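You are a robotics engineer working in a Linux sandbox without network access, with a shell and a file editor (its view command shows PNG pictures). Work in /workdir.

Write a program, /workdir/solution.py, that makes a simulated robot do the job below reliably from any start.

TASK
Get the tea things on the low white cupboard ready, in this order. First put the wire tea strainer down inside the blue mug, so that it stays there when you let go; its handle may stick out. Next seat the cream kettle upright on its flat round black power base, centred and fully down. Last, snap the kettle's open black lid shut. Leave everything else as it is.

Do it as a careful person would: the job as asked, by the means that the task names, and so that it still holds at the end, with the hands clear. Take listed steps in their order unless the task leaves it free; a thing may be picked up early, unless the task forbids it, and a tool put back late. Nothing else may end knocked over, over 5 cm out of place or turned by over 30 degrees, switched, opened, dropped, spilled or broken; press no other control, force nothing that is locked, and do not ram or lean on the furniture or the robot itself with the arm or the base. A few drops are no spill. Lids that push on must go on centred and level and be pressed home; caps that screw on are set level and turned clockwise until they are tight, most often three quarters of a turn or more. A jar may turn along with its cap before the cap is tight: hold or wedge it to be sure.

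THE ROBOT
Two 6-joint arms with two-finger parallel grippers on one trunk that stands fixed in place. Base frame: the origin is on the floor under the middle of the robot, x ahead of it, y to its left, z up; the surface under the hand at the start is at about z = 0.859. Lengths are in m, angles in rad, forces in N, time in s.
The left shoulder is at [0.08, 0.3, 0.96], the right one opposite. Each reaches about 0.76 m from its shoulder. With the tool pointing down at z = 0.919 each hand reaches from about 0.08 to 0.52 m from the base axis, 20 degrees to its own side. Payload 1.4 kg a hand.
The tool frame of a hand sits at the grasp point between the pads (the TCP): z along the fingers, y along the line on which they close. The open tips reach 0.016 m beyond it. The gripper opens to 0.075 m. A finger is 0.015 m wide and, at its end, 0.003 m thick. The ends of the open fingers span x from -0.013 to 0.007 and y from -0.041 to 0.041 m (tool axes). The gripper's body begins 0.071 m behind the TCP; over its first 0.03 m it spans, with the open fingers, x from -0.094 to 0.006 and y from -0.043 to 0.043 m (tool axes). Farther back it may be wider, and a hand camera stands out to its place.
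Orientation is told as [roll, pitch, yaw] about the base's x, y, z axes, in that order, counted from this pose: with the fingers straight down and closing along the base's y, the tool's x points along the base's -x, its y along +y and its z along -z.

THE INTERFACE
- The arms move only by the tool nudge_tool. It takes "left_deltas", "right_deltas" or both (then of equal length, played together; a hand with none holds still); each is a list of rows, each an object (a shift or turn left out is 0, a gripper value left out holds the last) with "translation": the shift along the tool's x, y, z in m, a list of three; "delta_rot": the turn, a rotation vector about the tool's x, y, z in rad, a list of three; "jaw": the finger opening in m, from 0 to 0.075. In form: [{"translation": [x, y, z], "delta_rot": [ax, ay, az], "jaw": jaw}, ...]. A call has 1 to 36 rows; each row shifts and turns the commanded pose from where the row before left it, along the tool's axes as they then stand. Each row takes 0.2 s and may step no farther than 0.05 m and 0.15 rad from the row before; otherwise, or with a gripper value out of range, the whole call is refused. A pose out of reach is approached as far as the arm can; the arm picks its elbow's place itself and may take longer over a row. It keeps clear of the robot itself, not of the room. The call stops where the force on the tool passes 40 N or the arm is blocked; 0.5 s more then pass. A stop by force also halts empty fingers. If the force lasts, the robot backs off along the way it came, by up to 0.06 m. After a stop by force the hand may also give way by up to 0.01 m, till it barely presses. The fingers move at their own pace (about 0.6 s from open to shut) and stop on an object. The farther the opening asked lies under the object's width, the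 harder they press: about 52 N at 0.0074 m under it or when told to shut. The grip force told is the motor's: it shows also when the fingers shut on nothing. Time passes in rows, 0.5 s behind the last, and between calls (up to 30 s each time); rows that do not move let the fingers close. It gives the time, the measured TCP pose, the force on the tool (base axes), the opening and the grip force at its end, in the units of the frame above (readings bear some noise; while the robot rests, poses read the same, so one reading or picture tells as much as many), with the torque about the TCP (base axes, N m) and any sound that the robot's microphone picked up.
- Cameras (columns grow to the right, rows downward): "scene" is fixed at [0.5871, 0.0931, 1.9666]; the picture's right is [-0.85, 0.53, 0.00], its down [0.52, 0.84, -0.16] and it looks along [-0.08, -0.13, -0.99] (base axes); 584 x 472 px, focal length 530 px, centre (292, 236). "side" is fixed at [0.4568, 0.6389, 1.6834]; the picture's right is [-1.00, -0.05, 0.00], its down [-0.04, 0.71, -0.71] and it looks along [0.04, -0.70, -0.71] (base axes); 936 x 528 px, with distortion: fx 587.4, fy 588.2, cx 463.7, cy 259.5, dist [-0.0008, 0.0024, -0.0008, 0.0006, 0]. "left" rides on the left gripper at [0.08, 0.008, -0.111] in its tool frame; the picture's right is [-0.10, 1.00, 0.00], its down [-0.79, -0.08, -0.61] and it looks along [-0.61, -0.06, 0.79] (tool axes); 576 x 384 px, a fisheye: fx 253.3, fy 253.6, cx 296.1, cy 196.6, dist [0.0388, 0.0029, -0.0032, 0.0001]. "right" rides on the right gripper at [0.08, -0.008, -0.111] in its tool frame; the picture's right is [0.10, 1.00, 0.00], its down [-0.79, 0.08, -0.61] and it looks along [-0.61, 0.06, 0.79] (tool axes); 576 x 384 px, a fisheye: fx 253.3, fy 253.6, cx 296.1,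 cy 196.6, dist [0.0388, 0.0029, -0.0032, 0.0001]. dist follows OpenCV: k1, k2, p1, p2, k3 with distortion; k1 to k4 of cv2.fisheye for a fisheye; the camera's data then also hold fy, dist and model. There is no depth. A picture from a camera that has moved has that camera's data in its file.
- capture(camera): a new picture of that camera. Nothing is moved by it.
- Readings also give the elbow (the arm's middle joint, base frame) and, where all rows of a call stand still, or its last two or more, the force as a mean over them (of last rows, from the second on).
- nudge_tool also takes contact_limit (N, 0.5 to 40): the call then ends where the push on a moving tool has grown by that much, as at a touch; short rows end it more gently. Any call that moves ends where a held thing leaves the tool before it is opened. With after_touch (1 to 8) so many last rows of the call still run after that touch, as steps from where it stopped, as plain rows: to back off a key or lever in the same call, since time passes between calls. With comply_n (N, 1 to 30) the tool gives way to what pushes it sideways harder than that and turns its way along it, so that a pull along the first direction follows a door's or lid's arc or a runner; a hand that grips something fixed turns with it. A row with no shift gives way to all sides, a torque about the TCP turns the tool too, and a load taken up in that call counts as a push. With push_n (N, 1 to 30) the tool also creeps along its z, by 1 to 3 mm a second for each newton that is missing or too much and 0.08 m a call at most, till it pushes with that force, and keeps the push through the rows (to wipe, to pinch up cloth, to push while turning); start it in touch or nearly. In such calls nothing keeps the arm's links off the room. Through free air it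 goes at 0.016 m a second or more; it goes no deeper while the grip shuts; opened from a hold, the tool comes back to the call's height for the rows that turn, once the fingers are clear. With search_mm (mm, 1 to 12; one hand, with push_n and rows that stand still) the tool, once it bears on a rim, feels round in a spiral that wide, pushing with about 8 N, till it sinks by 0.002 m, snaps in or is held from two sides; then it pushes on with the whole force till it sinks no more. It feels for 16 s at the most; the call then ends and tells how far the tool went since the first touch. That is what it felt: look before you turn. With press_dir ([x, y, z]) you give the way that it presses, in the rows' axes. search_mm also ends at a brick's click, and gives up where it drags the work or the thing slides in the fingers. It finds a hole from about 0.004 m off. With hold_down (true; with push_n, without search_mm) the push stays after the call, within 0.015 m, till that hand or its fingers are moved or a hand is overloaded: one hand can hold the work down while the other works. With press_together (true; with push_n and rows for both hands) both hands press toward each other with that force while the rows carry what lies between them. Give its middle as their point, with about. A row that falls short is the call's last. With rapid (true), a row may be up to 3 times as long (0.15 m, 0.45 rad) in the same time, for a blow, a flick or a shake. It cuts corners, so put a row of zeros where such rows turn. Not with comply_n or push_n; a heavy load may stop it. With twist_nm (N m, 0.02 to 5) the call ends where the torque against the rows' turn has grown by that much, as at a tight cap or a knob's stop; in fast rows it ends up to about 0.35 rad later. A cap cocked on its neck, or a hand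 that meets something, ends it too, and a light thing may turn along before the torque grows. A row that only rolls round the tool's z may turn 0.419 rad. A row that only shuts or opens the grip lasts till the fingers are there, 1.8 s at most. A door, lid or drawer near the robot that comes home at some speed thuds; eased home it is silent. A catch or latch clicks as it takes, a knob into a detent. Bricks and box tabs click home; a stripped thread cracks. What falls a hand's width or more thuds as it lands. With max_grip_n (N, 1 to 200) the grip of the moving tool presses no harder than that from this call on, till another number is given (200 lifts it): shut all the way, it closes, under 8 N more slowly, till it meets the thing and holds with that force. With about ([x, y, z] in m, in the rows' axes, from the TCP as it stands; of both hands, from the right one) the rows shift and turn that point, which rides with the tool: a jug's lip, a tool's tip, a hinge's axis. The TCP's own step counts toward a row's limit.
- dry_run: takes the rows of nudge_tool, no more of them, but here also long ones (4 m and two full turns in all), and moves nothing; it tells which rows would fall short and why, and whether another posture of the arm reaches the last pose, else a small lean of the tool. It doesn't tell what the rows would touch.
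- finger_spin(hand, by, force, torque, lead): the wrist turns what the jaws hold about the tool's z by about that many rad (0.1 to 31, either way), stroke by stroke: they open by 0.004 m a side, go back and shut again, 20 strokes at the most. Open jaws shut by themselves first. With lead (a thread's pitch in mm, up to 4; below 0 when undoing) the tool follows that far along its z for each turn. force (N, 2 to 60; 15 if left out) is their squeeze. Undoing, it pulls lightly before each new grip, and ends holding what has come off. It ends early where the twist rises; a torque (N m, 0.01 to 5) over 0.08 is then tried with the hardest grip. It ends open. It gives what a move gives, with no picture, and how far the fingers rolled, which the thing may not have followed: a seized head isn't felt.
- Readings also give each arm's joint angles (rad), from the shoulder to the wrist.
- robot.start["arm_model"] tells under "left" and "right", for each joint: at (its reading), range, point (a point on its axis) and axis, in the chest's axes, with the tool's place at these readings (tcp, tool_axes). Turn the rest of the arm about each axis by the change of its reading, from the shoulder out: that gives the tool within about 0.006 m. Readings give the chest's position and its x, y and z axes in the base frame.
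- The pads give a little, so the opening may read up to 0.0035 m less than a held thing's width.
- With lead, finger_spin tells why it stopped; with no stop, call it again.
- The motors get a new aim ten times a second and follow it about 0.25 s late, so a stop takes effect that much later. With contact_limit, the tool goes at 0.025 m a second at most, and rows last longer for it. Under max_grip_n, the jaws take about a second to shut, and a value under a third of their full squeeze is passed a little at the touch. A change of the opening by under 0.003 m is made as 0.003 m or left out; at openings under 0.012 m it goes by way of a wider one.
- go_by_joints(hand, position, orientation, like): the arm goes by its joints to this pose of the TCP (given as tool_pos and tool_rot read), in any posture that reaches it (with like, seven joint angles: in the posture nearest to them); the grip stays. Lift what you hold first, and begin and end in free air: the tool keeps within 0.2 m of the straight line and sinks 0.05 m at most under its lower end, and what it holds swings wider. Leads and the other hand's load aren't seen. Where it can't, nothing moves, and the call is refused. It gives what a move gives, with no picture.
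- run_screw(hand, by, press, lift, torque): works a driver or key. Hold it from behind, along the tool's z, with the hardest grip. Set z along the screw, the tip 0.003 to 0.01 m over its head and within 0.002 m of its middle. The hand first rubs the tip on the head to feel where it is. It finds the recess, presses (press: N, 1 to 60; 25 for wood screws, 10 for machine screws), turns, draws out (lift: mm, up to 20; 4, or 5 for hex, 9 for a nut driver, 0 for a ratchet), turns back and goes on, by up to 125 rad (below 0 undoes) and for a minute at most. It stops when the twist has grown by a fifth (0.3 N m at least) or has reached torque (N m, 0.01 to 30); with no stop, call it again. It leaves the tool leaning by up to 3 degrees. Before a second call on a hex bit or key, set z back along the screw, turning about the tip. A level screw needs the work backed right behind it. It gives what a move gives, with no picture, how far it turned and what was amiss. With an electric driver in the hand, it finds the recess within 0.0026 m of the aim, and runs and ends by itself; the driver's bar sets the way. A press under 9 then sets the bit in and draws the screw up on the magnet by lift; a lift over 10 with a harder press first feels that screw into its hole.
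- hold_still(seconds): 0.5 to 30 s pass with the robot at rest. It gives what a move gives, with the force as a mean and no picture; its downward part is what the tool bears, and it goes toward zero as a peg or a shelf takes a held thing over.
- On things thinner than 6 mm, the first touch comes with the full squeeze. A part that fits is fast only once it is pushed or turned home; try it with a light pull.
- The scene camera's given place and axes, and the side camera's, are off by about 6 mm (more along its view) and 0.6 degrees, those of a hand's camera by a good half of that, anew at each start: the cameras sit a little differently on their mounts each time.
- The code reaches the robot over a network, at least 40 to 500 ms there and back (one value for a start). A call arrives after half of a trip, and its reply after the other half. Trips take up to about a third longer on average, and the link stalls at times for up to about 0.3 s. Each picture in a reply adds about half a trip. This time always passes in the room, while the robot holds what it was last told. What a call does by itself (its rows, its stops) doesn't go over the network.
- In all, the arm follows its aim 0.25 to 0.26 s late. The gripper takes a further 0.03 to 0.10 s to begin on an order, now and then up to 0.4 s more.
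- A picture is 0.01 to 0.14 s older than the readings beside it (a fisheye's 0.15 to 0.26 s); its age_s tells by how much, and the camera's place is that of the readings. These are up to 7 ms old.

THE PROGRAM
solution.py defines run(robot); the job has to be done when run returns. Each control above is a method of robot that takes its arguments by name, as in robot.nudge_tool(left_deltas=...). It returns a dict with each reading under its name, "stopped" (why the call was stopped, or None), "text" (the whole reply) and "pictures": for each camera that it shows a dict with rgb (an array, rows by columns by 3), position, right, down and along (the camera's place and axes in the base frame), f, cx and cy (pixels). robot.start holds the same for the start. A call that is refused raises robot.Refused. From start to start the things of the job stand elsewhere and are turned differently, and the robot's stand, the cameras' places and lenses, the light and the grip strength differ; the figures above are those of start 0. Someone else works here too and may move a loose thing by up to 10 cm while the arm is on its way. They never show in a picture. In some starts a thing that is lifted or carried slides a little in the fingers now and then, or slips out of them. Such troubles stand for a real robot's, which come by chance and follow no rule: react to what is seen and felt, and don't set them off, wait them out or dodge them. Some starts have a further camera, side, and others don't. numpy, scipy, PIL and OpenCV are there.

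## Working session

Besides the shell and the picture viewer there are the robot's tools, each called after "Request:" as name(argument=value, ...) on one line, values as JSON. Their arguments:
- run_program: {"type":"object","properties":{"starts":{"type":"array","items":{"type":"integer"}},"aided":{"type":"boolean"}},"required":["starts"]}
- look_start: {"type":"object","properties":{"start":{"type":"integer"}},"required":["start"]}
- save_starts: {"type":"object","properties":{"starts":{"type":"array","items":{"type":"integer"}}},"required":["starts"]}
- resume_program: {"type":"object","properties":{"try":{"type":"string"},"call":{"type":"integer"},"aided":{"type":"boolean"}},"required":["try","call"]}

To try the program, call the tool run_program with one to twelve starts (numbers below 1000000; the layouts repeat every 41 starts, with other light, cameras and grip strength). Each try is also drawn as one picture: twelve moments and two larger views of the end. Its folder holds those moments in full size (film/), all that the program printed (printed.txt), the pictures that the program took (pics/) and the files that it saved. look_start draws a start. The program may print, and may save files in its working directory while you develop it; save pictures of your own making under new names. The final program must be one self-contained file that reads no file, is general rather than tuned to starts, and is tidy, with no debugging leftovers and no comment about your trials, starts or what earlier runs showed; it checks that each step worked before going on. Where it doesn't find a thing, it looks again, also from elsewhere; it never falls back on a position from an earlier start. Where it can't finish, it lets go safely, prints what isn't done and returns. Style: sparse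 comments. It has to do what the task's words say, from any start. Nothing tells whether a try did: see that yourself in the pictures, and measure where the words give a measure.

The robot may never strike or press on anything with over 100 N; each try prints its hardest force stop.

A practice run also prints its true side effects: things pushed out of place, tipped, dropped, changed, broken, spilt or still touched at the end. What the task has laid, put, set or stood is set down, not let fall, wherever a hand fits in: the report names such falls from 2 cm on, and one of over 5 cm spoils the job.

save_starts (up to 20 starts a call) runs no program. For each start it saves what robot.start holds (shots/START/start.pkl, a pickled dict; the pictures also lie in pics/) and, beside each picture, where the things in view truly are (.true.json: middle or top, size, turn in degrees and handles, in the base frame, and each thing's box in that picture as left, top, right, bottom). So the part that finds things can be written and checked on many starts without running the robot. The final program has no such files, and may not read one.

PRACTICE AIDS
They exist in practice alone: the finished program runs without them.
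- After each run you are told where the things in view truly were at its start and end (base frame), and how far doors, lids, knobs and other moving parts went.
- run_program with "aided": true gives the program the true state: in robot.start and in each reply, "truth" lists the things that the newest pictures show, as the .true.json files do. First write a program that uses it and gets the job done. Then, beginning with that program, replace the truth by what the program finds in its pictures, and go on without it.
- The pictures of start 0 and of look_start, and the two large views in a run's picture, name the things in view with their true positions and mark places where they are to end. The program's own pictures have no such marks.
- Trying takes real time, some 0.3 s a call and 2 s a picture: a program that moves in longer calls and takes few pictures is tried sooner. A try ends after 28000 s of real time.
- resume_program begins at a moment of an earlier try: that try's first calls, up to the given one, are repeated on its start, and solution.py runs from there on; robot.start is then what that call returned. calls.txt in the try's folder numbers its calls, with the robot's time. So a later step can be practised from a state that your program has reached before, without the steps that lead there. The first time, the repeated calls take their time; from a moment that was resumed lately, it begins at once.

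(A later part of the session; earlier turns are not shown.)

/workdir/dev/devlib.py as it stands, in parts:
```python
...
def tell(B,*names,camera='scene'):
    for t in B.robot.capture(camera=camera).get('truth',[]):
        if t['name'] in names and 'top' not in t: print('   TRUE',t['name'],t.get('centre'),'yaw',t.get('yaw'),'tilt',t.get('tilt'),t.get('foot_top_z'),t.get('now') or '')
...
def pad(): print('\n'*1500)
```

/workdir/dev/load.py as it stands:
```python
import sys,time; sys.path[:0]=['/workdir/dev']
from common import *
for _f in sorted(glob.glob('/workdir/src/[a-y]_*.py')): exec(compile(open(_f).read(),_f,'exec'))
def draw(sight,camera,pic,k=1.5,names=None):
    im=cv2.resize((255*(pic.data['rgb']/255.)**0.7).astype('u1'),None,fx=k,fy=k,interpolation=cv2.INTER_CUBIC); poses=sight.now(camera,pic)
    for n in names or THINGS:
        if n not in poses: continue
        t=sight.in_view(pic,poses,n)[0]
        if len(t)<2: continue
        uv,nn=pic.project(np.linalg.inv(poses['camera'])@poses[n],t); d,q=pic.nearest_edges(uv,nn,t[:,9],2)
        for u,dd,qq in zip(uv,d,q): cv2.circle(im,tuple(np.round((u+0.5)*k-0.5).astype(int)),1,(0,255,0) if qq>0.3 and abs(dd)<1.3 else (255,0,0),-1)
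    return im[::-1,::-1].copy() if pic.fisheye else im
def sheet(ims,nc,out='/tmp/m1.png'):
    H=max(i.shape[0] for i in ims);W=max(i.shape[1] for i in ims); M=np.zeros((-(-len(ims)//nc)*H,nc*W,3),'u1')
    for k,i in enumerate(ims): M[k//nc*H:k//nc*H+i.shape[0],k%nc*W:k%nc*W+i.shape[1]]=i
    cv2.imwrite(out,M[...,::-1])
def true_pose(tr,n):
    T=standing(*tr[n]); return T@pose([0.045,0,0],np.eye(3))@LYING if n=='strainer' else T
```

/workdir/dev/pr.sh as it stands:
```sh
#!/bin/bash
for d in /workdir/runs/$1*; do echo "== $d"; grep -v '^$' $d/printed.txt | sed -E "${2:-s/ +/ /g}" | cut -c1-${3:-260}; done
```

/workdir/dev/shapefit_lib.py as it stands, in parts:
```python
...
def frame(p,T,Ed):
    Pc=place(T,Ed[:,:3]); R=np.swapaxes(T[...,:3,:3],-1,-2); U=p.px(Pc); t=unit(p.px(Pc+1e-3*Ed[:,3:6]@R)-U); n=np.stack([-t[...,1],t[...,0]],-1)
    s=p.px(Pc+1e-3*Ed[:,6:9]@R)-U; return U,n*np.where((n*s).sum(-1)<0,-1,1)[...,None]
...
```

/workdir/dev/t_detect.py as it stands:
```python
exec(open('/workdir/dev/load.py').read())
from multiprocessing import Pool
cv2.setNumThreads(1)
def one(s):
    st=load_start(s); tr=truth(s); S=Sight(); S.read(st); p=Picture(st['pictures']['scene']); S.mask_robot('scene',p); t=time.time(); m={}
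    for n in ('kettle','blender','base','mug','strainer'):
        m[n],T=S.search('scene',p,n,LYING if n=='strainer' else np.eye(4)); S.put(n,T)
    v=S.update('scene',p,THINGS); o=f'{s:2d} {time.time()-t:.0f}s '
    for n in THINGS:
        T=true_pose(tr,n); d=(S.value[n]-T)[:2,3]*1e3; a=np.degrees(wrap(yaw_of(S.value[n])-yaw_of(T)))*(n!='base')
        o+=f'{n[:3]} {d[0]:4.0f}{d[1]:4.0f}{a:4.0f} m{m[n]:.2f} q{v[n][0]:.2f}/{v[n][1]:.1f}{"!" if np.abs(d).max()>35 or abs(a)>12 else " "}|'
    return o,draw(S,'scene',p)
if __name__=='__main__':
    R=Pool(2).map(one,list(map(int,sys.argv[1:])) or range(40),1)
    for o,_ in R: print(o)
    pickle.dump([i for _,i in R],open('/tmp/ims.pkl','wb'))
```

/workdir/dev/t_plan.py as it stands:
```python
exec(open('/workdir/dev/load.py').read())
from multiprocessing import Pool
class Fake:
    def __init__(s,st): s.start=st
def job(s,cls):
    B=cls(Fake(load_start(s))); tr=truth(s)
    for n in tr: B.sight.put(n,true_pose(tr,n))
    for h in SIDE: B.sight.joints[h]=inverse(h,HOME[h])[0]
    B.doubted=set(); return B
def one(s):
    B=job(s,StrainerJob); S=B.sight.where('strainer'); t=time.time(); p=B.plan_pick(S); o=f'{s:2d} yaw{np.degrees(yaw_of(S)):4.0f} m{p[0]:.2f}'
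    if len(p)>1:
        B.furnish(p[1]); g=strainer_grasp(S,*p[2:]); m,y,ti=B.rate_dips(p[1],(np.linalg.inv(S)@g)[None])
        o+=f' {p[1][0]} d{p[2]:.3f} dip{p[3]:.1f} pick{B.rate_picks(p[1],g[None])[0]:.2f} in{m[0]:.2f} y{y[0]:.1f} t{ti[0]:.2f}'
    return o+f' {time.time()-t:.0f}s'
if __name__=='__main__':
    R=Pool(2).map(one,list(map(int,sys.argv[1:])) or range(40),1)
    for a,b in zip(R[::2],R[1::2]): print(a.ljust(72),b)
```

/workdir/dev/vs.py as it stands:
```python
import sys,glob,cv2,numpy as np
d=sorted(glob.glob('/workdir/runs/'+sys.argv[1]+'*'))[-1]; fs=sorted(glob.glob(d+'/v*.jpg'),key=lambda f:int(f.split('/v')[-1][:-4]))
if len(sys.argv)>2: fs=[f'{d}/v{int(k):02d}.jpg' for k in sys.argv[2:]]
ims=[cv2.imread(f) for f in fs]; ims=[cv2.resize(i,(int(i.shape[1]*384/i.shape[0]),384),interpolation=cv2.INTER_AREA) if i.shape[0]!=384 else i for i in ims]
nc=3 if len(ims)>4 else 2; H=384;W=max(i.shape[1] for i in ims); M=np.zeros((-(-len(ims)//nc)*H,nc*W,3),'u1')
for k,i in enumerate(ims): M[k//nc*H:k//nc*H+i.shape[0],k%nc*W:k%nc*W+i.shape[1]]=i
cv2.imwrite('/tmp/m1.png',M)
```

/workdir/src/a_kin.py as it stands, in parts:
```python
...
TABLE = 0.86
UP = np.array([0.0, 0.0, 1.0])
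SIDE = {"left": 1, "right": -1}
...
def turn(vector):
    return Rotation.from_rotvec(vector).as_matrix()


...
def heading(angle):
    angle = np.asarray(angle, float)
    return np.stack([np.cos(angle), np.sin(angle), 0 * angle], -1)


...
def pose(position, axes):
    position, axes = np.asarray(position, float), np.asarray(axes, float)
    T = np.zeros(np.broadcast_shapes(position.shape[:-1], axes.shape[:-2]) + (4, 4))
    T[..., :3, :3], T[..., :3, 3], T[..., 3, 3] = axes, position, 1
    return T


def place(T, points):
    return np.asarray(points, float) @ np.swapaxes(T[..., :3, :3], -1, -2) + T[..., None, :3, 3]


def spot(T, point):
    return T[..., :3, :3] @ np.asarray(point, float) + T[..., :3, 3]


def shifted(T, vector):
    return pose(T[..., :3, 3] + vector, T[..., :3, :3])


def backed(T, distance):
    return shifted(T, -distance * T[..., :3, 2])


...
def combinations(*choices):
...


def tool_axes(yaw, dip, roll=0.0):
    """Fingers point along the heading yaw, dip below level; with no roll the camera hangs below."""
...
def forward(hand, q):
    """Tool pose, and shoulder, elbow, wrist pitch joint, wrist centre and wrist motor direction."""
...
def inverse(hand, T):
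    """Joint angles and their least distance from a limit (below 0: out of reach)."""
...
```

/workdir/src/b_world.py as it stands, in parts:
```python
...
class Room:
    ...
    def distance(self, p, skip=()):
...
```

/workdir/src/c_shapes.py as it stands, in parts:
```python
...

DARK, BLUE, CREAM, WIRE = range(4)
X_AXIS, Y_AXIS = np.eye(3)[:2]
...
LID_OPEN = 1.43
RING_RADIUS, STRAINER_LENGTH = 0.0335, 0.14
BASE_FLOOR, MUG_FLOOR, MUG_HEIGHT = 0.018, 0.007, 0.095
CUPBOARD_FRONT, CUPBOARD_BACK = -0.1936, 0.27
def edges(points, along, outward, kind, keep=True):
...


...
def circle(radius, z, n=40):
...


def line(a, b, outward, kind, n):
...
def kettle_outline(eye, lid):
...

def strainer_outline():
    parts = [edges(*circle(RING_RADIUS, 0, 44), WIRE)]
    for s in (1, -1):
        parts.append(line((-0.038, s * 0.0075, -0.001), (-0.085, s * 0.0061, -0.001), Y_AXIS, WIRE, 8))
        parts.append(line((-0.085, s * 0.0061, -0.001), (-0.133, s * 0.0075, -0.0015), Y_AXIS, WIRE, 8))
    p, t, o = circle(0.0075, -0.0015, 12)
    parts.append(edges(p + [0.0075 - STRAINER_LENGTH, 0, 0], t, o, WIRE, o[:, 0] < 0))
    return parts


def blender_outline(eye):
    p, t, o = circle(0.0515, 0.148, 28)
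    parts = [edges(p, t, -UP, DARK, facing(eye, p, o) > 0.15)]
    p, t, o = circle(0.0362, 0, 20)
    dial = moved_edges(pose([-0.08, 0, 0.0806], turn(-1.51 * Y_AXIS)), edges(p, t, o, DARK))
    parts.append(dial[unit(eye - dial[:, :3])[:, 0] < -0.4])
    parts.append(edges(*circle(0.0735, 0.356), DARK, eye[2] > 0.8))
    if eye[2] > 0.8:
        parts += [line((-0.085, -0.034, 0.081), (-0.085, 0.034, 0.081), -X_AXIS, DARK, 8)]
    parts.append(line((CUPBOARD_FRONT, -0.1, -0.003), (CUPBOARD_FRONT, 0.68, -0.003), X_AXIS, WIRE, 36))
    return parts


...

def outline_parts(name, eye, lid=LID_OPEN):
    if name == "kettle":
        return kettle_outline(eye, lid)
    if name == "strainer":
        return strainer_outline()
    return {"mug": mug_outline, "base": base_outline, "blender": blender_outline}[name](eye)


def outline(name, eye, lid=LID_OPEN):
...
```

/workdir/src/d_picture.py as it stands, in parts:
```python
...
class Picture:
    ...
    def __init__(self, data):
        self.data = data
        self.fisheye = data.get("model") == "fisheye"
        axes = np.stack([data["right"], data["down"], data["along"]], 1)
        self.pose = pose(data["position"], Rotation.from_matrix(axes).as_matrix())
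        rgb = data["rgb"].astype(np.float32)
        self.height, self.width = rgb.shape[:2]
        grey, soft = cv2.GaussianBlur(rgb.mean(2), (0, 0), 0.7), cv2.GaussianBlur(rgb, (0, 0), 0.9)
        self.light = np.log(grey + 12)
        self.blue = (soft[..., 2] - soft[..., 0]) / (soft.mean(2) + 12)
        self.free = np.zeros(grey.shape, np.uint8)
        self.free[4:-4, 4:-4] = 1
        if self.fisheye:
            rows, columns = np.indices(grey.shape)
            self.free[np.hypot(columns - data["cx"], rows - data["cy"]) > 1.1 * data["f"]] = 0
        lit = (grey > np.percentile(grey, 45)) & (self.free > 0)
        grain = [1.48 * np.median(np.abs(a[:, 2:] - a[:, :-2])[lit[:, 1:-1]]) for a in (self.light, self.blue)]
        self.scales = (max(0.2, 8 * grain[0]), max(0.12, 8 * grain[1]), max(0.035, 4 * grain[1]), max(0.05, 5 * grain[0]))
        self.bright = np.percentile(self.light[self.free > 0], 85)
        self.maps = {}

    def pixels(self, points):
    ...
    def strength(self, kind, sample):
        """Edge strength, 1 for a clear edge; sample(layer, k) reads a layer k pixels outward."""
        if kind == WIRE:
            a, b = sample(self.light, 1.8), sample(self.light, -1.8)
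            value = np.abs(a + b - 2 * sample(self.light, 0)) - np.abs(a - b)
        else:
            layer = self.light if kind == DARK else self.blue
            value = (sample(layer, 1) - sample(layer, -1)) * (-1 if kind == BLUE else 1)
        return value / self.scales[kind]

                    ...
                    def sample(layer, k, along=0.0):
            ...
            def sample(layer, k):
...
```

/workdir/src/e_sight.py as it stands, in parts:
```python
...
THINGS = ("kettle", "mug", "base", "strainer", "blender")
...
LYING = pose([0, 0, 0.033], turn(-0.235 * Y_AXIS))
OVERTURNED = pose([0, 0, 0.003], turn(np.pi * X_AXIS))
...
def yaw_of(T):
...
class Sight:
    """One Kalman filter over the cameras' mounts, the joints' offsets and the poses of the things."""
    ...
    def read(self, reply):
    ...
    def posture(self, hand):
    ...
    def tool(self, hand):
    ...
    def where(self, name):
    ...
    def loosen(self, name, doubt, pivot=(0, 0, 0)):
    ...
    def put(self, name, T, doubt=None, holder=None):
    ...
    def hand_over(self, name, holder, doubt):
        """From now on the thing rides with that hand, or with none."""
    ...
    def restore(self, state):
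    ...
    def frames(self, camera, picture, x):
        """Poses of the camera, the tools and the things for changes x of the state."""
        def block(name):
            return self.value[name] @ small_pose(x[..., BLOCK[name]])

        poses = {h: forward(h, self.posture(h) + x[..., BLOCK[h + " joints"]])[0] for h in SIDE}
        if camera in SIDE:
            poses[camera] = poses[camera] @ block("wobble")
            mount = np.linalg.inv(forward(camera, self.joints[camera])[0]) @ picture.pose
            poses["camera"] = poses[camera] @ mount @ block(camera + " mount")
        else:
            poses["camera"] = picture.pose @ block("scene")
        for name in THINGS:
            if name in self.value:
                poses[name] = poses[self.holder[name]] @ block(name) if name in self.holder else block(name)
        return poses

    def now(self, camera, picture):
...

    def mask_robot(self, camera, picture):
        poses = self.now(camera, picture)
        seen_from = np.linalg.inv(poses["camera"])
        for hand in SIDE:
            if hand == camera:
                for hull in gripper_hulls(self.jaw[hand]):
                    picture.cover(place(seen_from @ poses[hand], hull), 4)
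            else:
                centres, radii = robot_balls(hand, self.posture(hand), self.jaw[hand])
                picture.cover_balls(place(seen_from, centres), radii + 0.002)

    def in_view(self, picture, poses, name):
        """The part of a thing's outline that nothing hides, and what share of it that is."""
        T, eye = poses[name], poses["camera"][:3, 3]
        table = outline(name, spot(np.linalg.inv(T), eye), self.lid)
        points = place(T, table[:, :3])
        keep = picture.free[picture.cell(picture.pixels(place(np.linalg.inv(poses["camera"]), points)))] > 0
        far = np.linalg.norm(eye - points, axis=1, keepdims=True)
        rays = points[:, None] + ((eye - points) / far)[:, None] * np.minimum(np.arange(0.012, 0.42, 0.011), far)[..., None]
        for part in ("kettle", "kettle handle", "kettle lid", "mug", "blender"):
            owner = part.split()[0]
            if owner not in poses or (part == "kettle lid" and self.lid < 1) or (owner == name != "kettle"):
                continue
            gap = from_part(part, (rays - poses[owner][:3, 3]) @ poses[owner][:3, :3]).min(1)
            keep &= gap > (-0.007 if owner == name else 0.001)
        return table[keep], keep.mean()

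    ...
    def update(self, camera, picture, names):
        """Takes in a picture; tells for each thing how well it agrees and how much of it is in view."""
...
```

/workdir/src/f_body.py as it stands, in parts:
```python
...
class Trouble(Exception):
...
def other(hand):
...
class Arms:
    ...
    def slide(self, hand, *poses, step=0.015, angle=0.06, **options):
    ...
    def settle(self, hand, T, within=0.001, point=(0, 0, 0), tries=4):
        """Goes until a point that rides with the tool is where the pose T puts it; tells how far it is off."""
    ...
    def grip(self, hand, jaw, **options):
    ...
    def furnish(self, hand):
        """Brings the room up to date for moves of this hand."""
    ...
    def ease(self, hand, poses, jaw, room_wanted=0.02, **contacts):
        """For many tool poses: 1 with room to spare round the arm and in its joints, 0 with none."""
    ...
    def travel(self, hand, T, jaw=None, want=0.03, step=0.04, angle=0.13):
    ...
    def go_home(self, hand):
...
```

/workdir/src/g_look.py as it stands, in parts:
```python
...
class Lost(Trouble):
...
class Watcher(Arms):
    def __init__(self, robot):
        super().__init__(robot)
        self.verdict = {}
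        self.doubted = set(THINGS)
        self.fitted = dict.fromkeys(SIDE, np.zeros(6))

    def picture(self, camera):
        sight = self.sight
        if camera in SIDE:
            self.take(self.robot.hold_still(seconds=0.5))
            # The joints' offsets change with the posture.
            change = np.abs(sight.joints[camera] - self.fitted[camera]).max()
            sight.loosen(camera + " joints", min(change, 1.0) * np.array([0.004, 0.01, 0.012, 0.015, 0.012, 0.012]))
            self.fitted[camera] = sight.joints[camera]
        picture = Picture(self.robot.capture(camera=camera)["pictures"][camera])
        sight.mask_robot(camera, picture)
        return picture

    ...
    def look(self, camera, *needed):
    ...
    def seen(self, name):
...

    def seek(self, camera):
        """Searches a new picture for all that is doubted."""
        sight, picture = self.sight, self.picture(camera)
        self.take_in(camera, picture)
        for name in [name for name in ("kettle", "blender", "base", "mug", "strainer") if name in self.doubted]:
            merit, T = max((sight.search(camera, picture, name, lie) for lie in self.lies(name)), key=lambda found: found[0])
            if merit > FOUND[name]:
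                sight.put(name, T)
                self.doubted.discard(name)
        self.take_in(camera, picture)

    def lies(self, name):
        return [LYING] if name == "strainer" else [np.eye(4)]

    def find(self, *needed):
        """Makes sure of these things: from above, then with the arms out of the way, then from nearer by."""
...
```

```bash
cd /workdir; ls runs | tail -3; dev/pr.sh 018; dev/pr.sh 019
```

```text
017_start7
018_start16
018_start3
== /workdir/runs/018_start16
1 t0 s run DOUBT base kettle mug strainer blender
2 t0 s run ke79/9 mu56/10 ba79/10 st91/10 bl85/8
3 t15 s run ke81/9 mu57/10 ba83/10 st81/10 bl84/9
4 t15 s run ke82/9 mu57/10 ba86/10 st81/10 bl87/9
(np.float64(1.165360478295346), 'right', np.float64(0.07), np.float64(1.7000000000000006)) 0.04375290870666504
5 t22 r pick_strainer mu100/2 bl100/2 DOUBT strainer
TROUBLE the strainer isn't where it was
== /workdir/runs/018_start3
1 t0 s run DOUBT blender strainer base mug kettle
2 t0 s run ke69/9 mu50/10 ba92/9 st81/10 bl92/9
3 t15 s run ke69/9 mu48/10 ba94/10 st87/10 bl90/10
4 t15 s run ke70/9 mu48/10 ba94/10 st87/10 bl90/10
(np.float64(1.2003905471161465), 'right', np.float64(0.082), np.float64(1.5000000000000004)) 0.15388989448547363
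5 t26 r pick_strainer ke80/2 mu80/10 st76/8 bl100/2
6 t30 r pick_strainer ke88/2 mu74/8 st79/8 bl100/1
7 t38 r pick_strainer ke90/2 mu79/9 st76/6 st j17.0 at [ 0.431 -0.238 0.92 ] in [ 0.079 -0. -0.003]
 TRUE tea strainer [0.423, -0.199, 0.921] yaw -85.0 tilt 1 [0.897, 0.946] 
8 t53 r lower_into_mug st62/6 st j17.0 at [ 0.604 -0.113 1.04 ] in [0.08 0.001 0.002]
9 t60 r lower_into_mug st74/6 st j17.0 at [ 0.605 -0.113 1.013] in [0.08 0.001 0.002]
10 t68 r lower_into_mug st76/6 st j17.0 at [ 0.606 -0.114 0.988] in [0.081 0.001 0.002]
miss 0.003236313947017953 0.3000000000000016 0.35000000000000003 1.0833373260791548
11 t76 r lower_into_mug mu62/5 st91/1 st j17.0 at [ 0.609 -0.113 0.914] in [0.081 0.002 0.002]
 TRUE tea strainer [0.617, -0.118, 0.948] yaw -172.0 tilt 71 [0.852, 1.045] 
 TRUE mug [0.578, -0.122, 0.907] yaw -179.0 tilt 0 [0.86, 0.955] 
12 t83 r run ke77/3 mu84/5 st100/3
13 t88 s run ke70/9 mu54/10 ba95/10 st76/4 bl91/10
== /workdir/runs/019*grep: /workdir/runs/019*/printed.txt: No such file or directory
```

```bash
cd /workdir; python dev/vs.py 018_start3 5 7 8 10 11 12
```

```text
(no output)
```

View /tmp/m1.png

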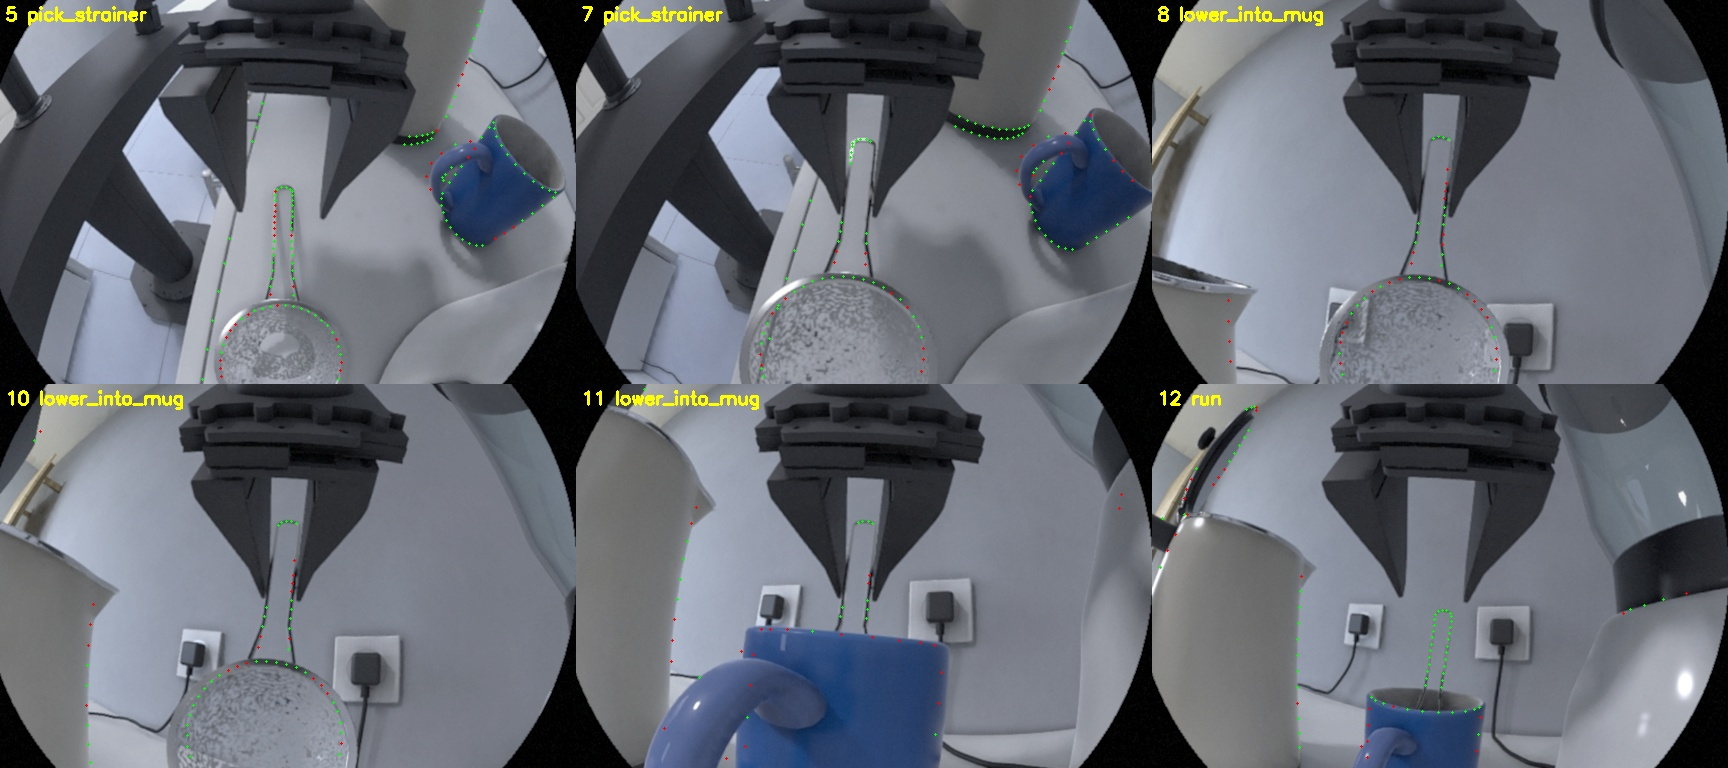

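```bash
cd /workdir; cat >> dev/load.py <<'E'
def replay(run,k):
    camera,data,pre=pickle.load(open(glob.glob(f'/workdir/runs/{run}*')[-1]+f'/p{k:02d}.pkl','rb'))
    S=Sight(); S.restore(pre[0]); S.holder,S.joints,S.jaw,S.lid=pre[1:5]; p=Picture(data); S.mask_robot(camera,p); S.doubted=pre[5]
    return S,camera,p
def rectify(S,camera,p,T,xs,ys,px=0.00025):
    X,Y=np.meshgrid(np.arange(*xs,px),np.arange(*ys,px)); P=np.stack([X,Y,0*X],-1).reshape(-1,3)
    uv=p.pixels(place(np.linalg.inv(S.now(camera,p)['camera'])@T,P)).reshape(X.shape+(2,)).astype('f4')
    return cv2.remap((255*(p.data['rgb']/255.)**0.7).astype('u1'),uv,None,cv2.INTER_CUBIC)
E
export OMP_NUM_THREADS=1; python - <<'P'
exec(open('/workdir/dev/load.py').read())
ims=[]
for k in (5,6,7,8):
    S,c,p=replay('018_start3',k)
    if k<7: S.update(c,p,['kettle','mug','blender']); T=S.value['strainer']
    else:
        if k==7: G=S.value['strainer']
        T=S.tool(c)@G
    im=rectify(S,c,p,T,(-0.15,0.055),(-0.05,0.05))
    for r in (0.030,0.036): cv2.circle(im,(600,200),int(r/0.00025),(255,0,0),1)
    for x in range(0,820,40): cv2.line(im,(x,0),(x,10),(255,255,0),1)
    for y in range(0,400,40): cv2.line(im,(0,y),(10,y),(255,255,0),1)
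    ims.append(im)
sheet(ims,2)
P
```

```text
(no output)
```

View /tmp/m1.png

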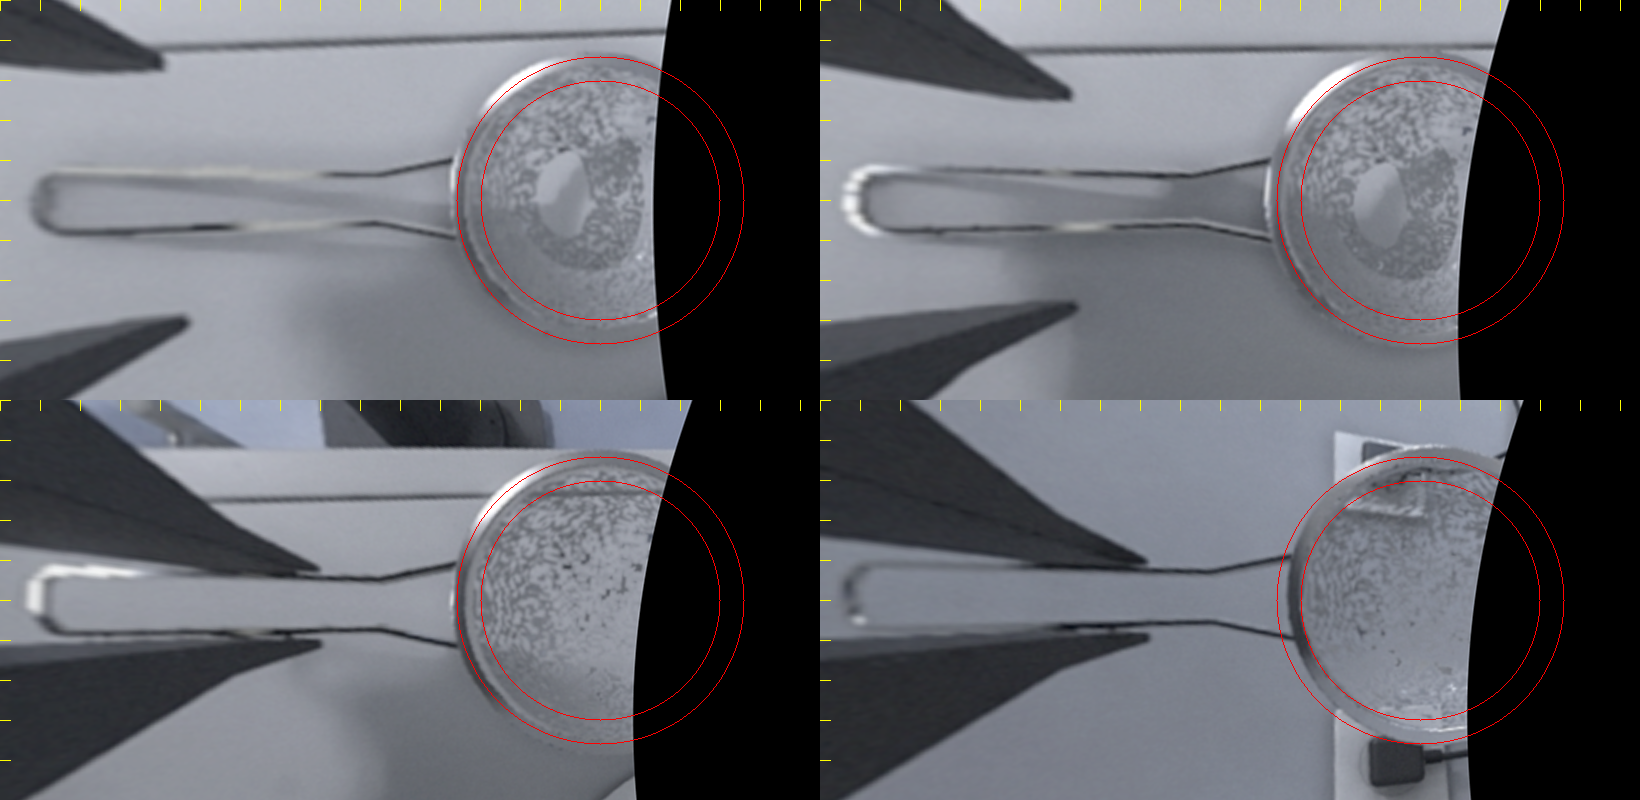

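```bash
cd /workdir; python - <<'P'
s=open('src/c_shapes.py').read()
s=s.replace("DARK, BLUE, CREAM, WIRE = range(4)","DARK, BLUE, CREAM, WIRE, STEP = range(5)")
s=s.replace("RING_RADIUS, STRAINER_LENGTH = 0.0335, 0.14\n","")
a=s.index('def strainer_outline'); b=s.index('def blender_outline')
s=s[:a]+'''def strainer_outline(eye):
    near = np.linalg.norm(eye) < 0.28
    parts = [edges(*circle(0.0366, 0, 44), STEP) if near else edges(*circle(0.0338, 0, 44), WIRE)]
    for s in (1, -1):
        parts.append(line((-0.038, s * 0.0095, -0.001), (-0.055, s * 0.006, -0.001), Y_AXIS, WIRE, 6 if near else 3))
        parts.append(line((-0.055, s * 0.006, -0.001), (-0.133, s * 0.0078, -0.0015), Y_AXIS, WIRE, 13))
    p, t, o = circle(0.0075, -0.0015, 12)
    parts.append(edges(p - 0.1325 * X_AXIS, t, o, WIRE, o[:, 0] < 0))
    return parts


'''+s[b:]
a=s.index('def outline_parts')
s=s[:a]+'''def outline(name, eye, lid):
    """The edges of a thing as seen from eye, a point in the thing's own frame."""
    if name == "kettle":
        return np.vstack(kettle_outline(eye, lid))
    return np.vstack({"mug": mug_outline, "base": base_outline, "blender": blender_outline, "strainer": strainer_outline}[name](eye))
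'''
open('src/c_shapes.py','w').write(s)
s=open('src/d_picture.py').read()
s=s.replace("max(0.05, 5 * grain[0]))","max(0.05, 5 * grain[0]),\n                       max(0.07, 5 * grain[0]))")
s=s.replace('''        else:
            layer = self.light if kind == DARK''','''        elif kind == STEP:
            value = np.abs(sample(self.light, 1) - sample(self.light, -1))
        else:
            layer = self.light if kind == DARK''')
open('src/d_picture.py','w').write(s)
s=open('src/e_sight.py').read()
s=s.replace('''            poses[camera] = poses[camera] @ block("wobble")
            mount = np.linalg.inv(forward(camera, self.joints[camera])[0]) @ picture.pose
            poses["camera"] = poses[camera] @ mount @ block(camera + " mount")
''','''            poses[camera] = poses[camera] @ block("wobble")
            poses["camera"] = poses[camera] @ picture.pose @ block(camera + " mount")
''')
s=s.replace('''    def mask_robot(self, camera, picture):
        poses''','''    def prepare(self, camera, picture):
        """Ties a hand's picture to its tool and masks the robot."""
        if camera in SIDE:
            picture.pose = np.linalg.inv(forward(camera, self.joints[camera])[0]) @ picture.pose
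        poses''')
s=s.replace('''for part in ("kettle", "kettle handle", "kettle lid", "mug", "blender"):''','''for part in ("kettle", "kettle handle", "kettle lid", "mug", "blender") + ("strainer",) * ("strainer" in self.holder):''')
open('src/e_sight.py','w').write(s)
s=open('src/g_look.py').read()
s=s.replace('''        sight.mask_robot(camera, picture)
''','''        sight.prepare(camera, picture)
        self.last[camera] = picture
''')
s=s.replace("        self.verdict = {}\n","        self.verdict, self.last = {}, {}\n")
s=s.replace('''    def seek(self''','''    def vantage(self, hand, near, *names):
        """A free pose close to near from which the hand's camera sees these things well."""
        sight, picture = self.sight, self.last[hand]
        self.furnish(hand)
        d = self.rng.normal(size=(600, 6)) * self.rng.uniform(0.3, 1.3, (600, 1))
        draws = pose(near[:3, 3] + 0.08 * d[:, :3], near[:3, :3] @ turn(0.35 * d[:, 3:]))
        draws = draws[self.ease(hand, draws, sight.jaw[hand], 0.03, load=self.load[hand]) > 0.8]
        poses, best = sight.now(hand, picture), (-9.0, near)
        for T in draws[:120]:
            move = T @ np.linalg.inv(poses[hand])
            there = {name: move @ P if name == "camera" or sight.holder.get(name) == hand else P for name, P in poses.items()}
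            merit = min(sight.in_view(picture, there, name)[1] - np.linalg.norm((there["camera"] - there[name])[:3, 3]) for name in names)
            best = max(best, (merit - 0.3 * np.abs(inverse(hand, T)[0] - inverse(hand, near)[0]).max(), T), key=lambda b: b[0])
        return best[1]

    def seek(self''')
s=s.replace('''        return [LYING] if name == "strainer" else [np.eye(4)]''','''        return [LYING, OVERTURNED][:1 + self.handled] if name == "strainer" else [np.eye(4)]''')
s=s.replace("        self.doubted = set(THINGS)\n","        self.doubted, self.handled = set(THINGS), False\n")
open('src/g_look.py','w').write(s)
P
sed -i 's/mask_robot/prepare/g' dev/load.py dev/t_detect.py
cat > src/h_strainer.py <<'E'
# ---------------------------------------------------------------- the strainer

PINCH_JAW = 0.04
STRAINER_BALLS = np.array([(0, 0, -0.004, 0.035), (0.04, 0, 0, 0.009), (-0.05, 0, 0, 0.009),
                           (-0.11, 0, 0, 0.009), (-0.133, 0, 0, 0.009)])


def balls_in_tool(held, balls):
    return np.hstack([place(held, balls[:, :3]), balls[:, 3:]])


def over(T, height):
    return shifted(backed(T, height / 2), UP * height / 2)


def pinch(S, along, dip, cant, roll):
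    """Tool poses that pinch the handle's wires, and the strainer's pose in the tool once the pads have squared it."""
    along, dip, cant, roll = np.broadcast_arrays(along, dip, cant, roll)
    lean = turn(cant[..., None] * S[:3, 0])
    wires = S[:3, 3] - along[..., None] * S[:3, 0]
    T = pose(wires, lean @ tool_axes(yaw_of(S), dip, roll))
    tips = [(x, y, 0.016) for x in (0.005, -0.008) for y in (-PINCH_JAW / 2, PINCH_JAW / 2)]
    height = np.maximum(wires[..., 2] - 0.01 - 0.01 * np.abs(cant), TABLE - 0.002)
    T = backed(T, ((height - place(T, tips)[..., 2].min(-1)) / -T[..., 2, 2])[..., None])
    return T, np.linalg.inv(T) @ pose(S[:3, 3], lean @ S[:3, :3])


def strainer_in_mug(M, yaw, tilt, side):
    """Poses of the strainer, bowl down, just over the mug's floor; the handle leans along yaw."""
    c, s, side = np.cos(tilt)[..., None], np.sin(tilt)[..., None], np.asarray(side)[..., None]
    x, z = -UP * c - heading(yaw) * s, (UP * s - heading(yaw) * c) * side
    position = M[:3, 3] + UP * (MUG_FLOOR + 0.002 + 0.046 * c) - 0.002 * side * heading(yaw)
    return pose(position, np.stack([x, np.cross(z, x), z], -1))


class StrainerJob(Watcher):
    def plan_dip(self, hand, held):
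        """Merit and pose of the best way into the mug for the strainer as it is held."""
        yaw, tilt = combinations(np.arange(-1.6, 1.61, 0.1), np.arange(0.05, 0.56, 0.1))
        side = -np.sign(held[2, 2])
        down = strainer_in_mug(self.sight.where("mug"), yaw, tilt, side) @ np.linalg.inv(held)
        merit = self.ease(hand, down, 0.035, touch=("mug",), skip=("strainer",))
        for T in (shifted(down, 0.11 * UP), shifted(backed(down, 0.07), 0.03 * UP)):
            merit[merit > 0] = np.minimum(merit[merit > 0], self.ease(hand, T[merit > 0], 0.035, skip=("strainer",)))
        merit += 0.1 - 0.3 * np.abs(tilt - 0.4) - 0.05 * np.abs(inverse(hand, down)[0][:, 4:]).sum(1)
        i = merit.argmax()
        return merit[i], (yaw[i], tilt[i], side)

    def rate_pinches(self, hand, tools):
        merit = self.ease(hand, tools, PINCH_JAW, 0.015, touch=("table",), skip=("strainer",))
        return np.minimum(merit, self.ease(hand, over(tools, 0.05), PINCH_JAW, 0.015, skip=("strainer",)))

    def pinches(self, S, hand, rolls):
        """The free pinches with their merits, best first."""
        ways = np.array(combinations([0.07, 0.082, 0.094], np.arange(1.0, 1.95, 0.15), [0, -0.2, 0.2, -0.38, 0.38], rolls)).T
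        self.furnish(hand)
        merit = self.rate_pinches(hand, pinch(S, *ways.T)[0])
        merit -= 4 * np.abs(ways[:, 0] - 0.08) + 0.2 * np.abs(ways[:, 1] - 1.5) + 0.8 * np.abs(ways[:, 2]) + 0.1 * (hand == "left")
        return [(merit[i], ways[i]) for i in np.argsort(-merit) if merit[i] > -0.2]

    def plan_pick(self, S):
        """Merit, hand and way of the best pinch that also goes into the mug, with the camera over the bowl."""
        best = (-1.0, None, None)
        for hand in ("right", "left"):
            for merit, way in self.pinches(S, hand, [np.pi]):
                if merit > best[0]:
                    best = max(best, (min(merit, self.plan_dip(hand, pinch(S, *way)[1])[0]), hand, way), key=lambda b: b[0])
        return best

    def plan_lay(self, hand, held):
        """Merit and tool pose for laying the held strainer down where it is easy to take up again."""
        room, blender = self.furnish(hand), self.sight.where("blender")[:3, 3]
        draws = self.rng.uniform([blender[0] - 0.17, blender[1], -np.pi], [blender[0], blender[1] + 0.55, np.pi], (1200, 3))
        lie = LYING if held[2, 2] < 0 else OVERTURNED
        S = pose(np.c_[draws[:, :2], np.full(len(draws), TABLE)], turn(draws[:, 2:] * UP)) @ lie
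        balls = place(S, STRAINER_BALLS[:, :3])
        clear = (room.distance(balls, ("table", "strainer")) - STRAINER_BALLS[:, 3]).min(1) > 0.02
        S = S[clear & (balls[..., 0].min(1) > blender[0] + CUPBOARD_FRONT + 0.03)]
        tools = shifted(S @ np.linalg.inv(held), 0.002 * UP)
        merit, best = self.rate_pinches(hand, tools), (-1.0, None)
        for i in np.argsort(-merit + 0.1 * np.abs(inverse(hand, tools)[0] - self.sight.posture(hand)).max(1))[:60]:
            if merit[i] > best[0] and best[0] < 0.8:
                best = max(best, (min(merit[i], self.plan_pick(S[i])[0]), tools[i]), key=lambda b: b[0])
        return best

    def pick_strainer(self, hand, way):
        sight = self.sight

        def tool_at(height):
            return over(pinch(sight.where("strainer"), *way)[0], height)

        self.travel(hand, tool_at(0.05), PINCH_JAW)
        self.look(hand, "strainer")
        self.settle(hand, tool_at(0.022), 0.002)
        self.look(hand, "strainer")
        self.settle(hand, tool_at(0.0), 0.0015, tries=3)
        self.handled = True
        self.grip(hand, 0.0)
        held = pinch(sight.where("strainer"), *way)[1]
        sight.put("strainer", held, [0.003, 0.001, 0.002, 0.05, 0.05, 0.03], hand)
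        self.load[hand] = balls_in_tool(held, STRAINER_BALLS)
        self.slide(hand, over(self.tool(hand), 0.04))
        self.check_strainer(hand)

    def check_strainer(self, hand, *needed):
        sight = self.sight
        if sight.jaw[hand] < 0.006:
            self.doubted.add("strainer")
            raise Lost("the strainer isn't in the fingers")
        sight.loosen("strainer", [0.001, 0.0005, 0.0005, 0.01, 0.03, 0.01], np.linalg.inv(sight.value["strainer"])[:3, 3])
        self.look(hand, "strainer", *needed)
        self.load[hand] = balls_in_tool(sight.value["strainer"], STRAINER_BALLS)

    def lay_strainer(self, hand):
        T = self.plan_lay(hand, self.sight.value["strainer"])[1]
        if T is None:
            raise Trouble("there is no place to lay the strainer down")
        self.travel(hand, over(T, 0.04))
        self.settle(hand, T, 0.002, tries=2)
        self.let_go(hand, "strainer", PINCH_JAW)
        self.slide(hand, over(self.tool(hand), 0.06))
        self.doubted.add("strainer")

    def dip_strainer(self, hand):
        """Lowers the held strainer into the mug and lets go; False if it is held the wrong way for that."""
        sight = self.sight
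        self.furnish(hand)
        merit, way = self.plan_dip(hand, sight.value["strainer"])
        if merit < 0.1:
            return False

        def tool_at(height):
            return shifted(strainer_in_mug(sight.where("mug"), *way), UP * height) @ np.linalg.inv(sight.value["strainer"])

        self.travel(hand, self.vantage(hand, tool_at(0.125), "mug"))
        self.check_strainer(hand, "mug")
        self.travel(hand, tool_at(0.125))
        self.check_strainer(hand, "mug")
        ring = sight.value["strainer"][:3, 3]
        for height, within, tries in ((0.095, 0.001, 4), (0.06, 0.0015, 2), (0.03, 0.002, 1), (0.0, 0.002, 2)):
            miss = self.settle(hand, tool_at(height), within, ring, tries)
            if miss > 0.012:
                break
        if miss > 0.012 and height > 0:
            self.slide(hand, tool_at(0.125))
            self.doubted.add("mug")
            raise Lost("the strainer didn't go into the mug")
        self.let_go(hand, "strainer", 0.035)
        sight.loosen("strainer", [0.002, 0.002, 0.002, 0.1, 0.15, 0.1])
        self.slide(hand, shifted(backed(self.tool(hand), 0.07), 0.03 * UP))
        self.look(hand)
        return True

    def let_go(self, hand, name, jaw):
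        if name in self.sight.holder:
            self.sight.hand_over(name, None, [0.003, 0.003, 0.003, 0.02, 0.02, 0.02])
        self.load[hand] = None
        self.grip(hand, jaw)

    def strainer_is_in(self):
        x, y, z = spot(np.linalg.inv(self.sight.where("mug")), self.sight.where("strainer")[:3, 3])
        return self.seen("strainer") and "mug" not in self.doubted and np.hypot(x, y) < 0.02 and z < 0.075

    def put_strainer_in_mug(self):
        sight = self.sight
        for _ in range(10):
            hand = sight.holder.get("strainer")
            try:
                if hand and sight.jaw[hand] < 0.006:
                    self.let_go(hand, "strainer", PINCH_JAW)
                    self.slide(hand, over(self.tool(hand), 0.03))
                    self.doubted.add("strainer")
                elif hand:
                    self.find("mug")
                    if "strainer" in self.doubted or not self.dip_strainer(hand):
                        self.lay_strainer(hand)
                else:
                    self.find(*THINGS)
                    if self.strainer_is_in():
                        return
                    S = sight.where("strainer")
                    merit, hand, way = self.plan_pick(S)
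                    if merit < 0.15:
                        options = [(merit, hand, way) for hand in SIDE for merit, way in self.pinches(S, hand, [0, np.pi])[:1]]
                        if not options:
                            raise Trouble("the strainer is out of reach")
                        _, hand, way = max(options, key=lambda option: option[0])
                    self.go_home(other(hand))
                    self.pick_strainer(hand, way)
            except Lost as reason:
                print(f"Trying again: {reason}.")
        raise Trouble("the strainer isn't in the mug")
E
python - <<'P'
s=open('/workdir/dev/t_plan.py').read()
a=s.index('def one'); b=s.index("if __name__")
s=s[:a]+'''def one(s):
    B=job(s,StrainerJob); S=B.sight.where('strainer'); t=time.time(); m,h,w=B.plan_pick(S); o=f'{s:2d} yaw{np.degrees(yaw_of(S)):4.0f} m{m:.2f}'
    if h: o+=f' {h[0]} {w[:3].round(2)}'
    if m<0.15:
        m,h,w=max([(m,h,w) for h in SIDE for m,w in B.pinches(S,h,[0,np.pi])[:1]],key=lambda o:o[0]); T,held=pinch(S,*w); B.sight.joints[h]=inverse(h,T)[0]; m2,T2=B.plan_lay(h,held)
        o+=f' TURN {m:.2f} {h[0]} {w.round(2)} {m2:.2f} {(T2@held)[:2,3].round(2)} {yaw_of(T2@held):.1f}'
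    return o+f' {time.time()-t:.0f}s'
'''+s[b:].replace('ljust(72)','ljust(50)')
open('/workdir/dev/t_plan.py','w').write(s)
P
export OMP_NUM_THREADS=1; python dev/t_plan.py 0 5 10 12 24 25 26 29 38 3
cat > dev/exp7.py <<'E'
def run(robot):
    B=StrainerJob(robot); S=B.sight
    try:
        B.seek('scene')
        for h in SIDE:
            B.slide(h,shifted(B.tool(h),[0,0,0.07]),step=0.03); B.go_home(h)
        B.seek('scene')
        B.put_strainer_in_mug(); print('DONE'); tell(B,'tea strainer','mug')
    except Trouble as e: print('TROUBLE',e)
    pad()
E
dev/build.sh dev/exp7.py
```

```text
 0 yaw -90 m0.73 r [0.09 1.75 0.2 ] 0s              5 yaw   0 m-1.00 TURN 0.98 r [0.08 1.45 0.   0.  ] 0.90 [ 0.44 -0.02] 1.6 0s
10 yaw  95 m0.61 r [ 0.07  1.75 -0.38] 0s          12 yaw  97 m0.68 r [ 0.08  1.45 -0.38] 0s
24 yaw -85 m0.77 r [0.08 1.75 0.2 ] 0s             25 yaw  82 m0.82 r [ 0.08  1.45 -0.2 ] 0s
26 yaw -90 m0.86 r [0.09 1.9  0.  ] 0s             29 yaw -90 m0.86 r [0.09 1.9  0.  ] 0s
38 yaw -90 m0.67 r [0.08 1.6  0.38] 0s              3 yaw -85 m0.98 r [0.08 1.45 0.  ] 0s
```

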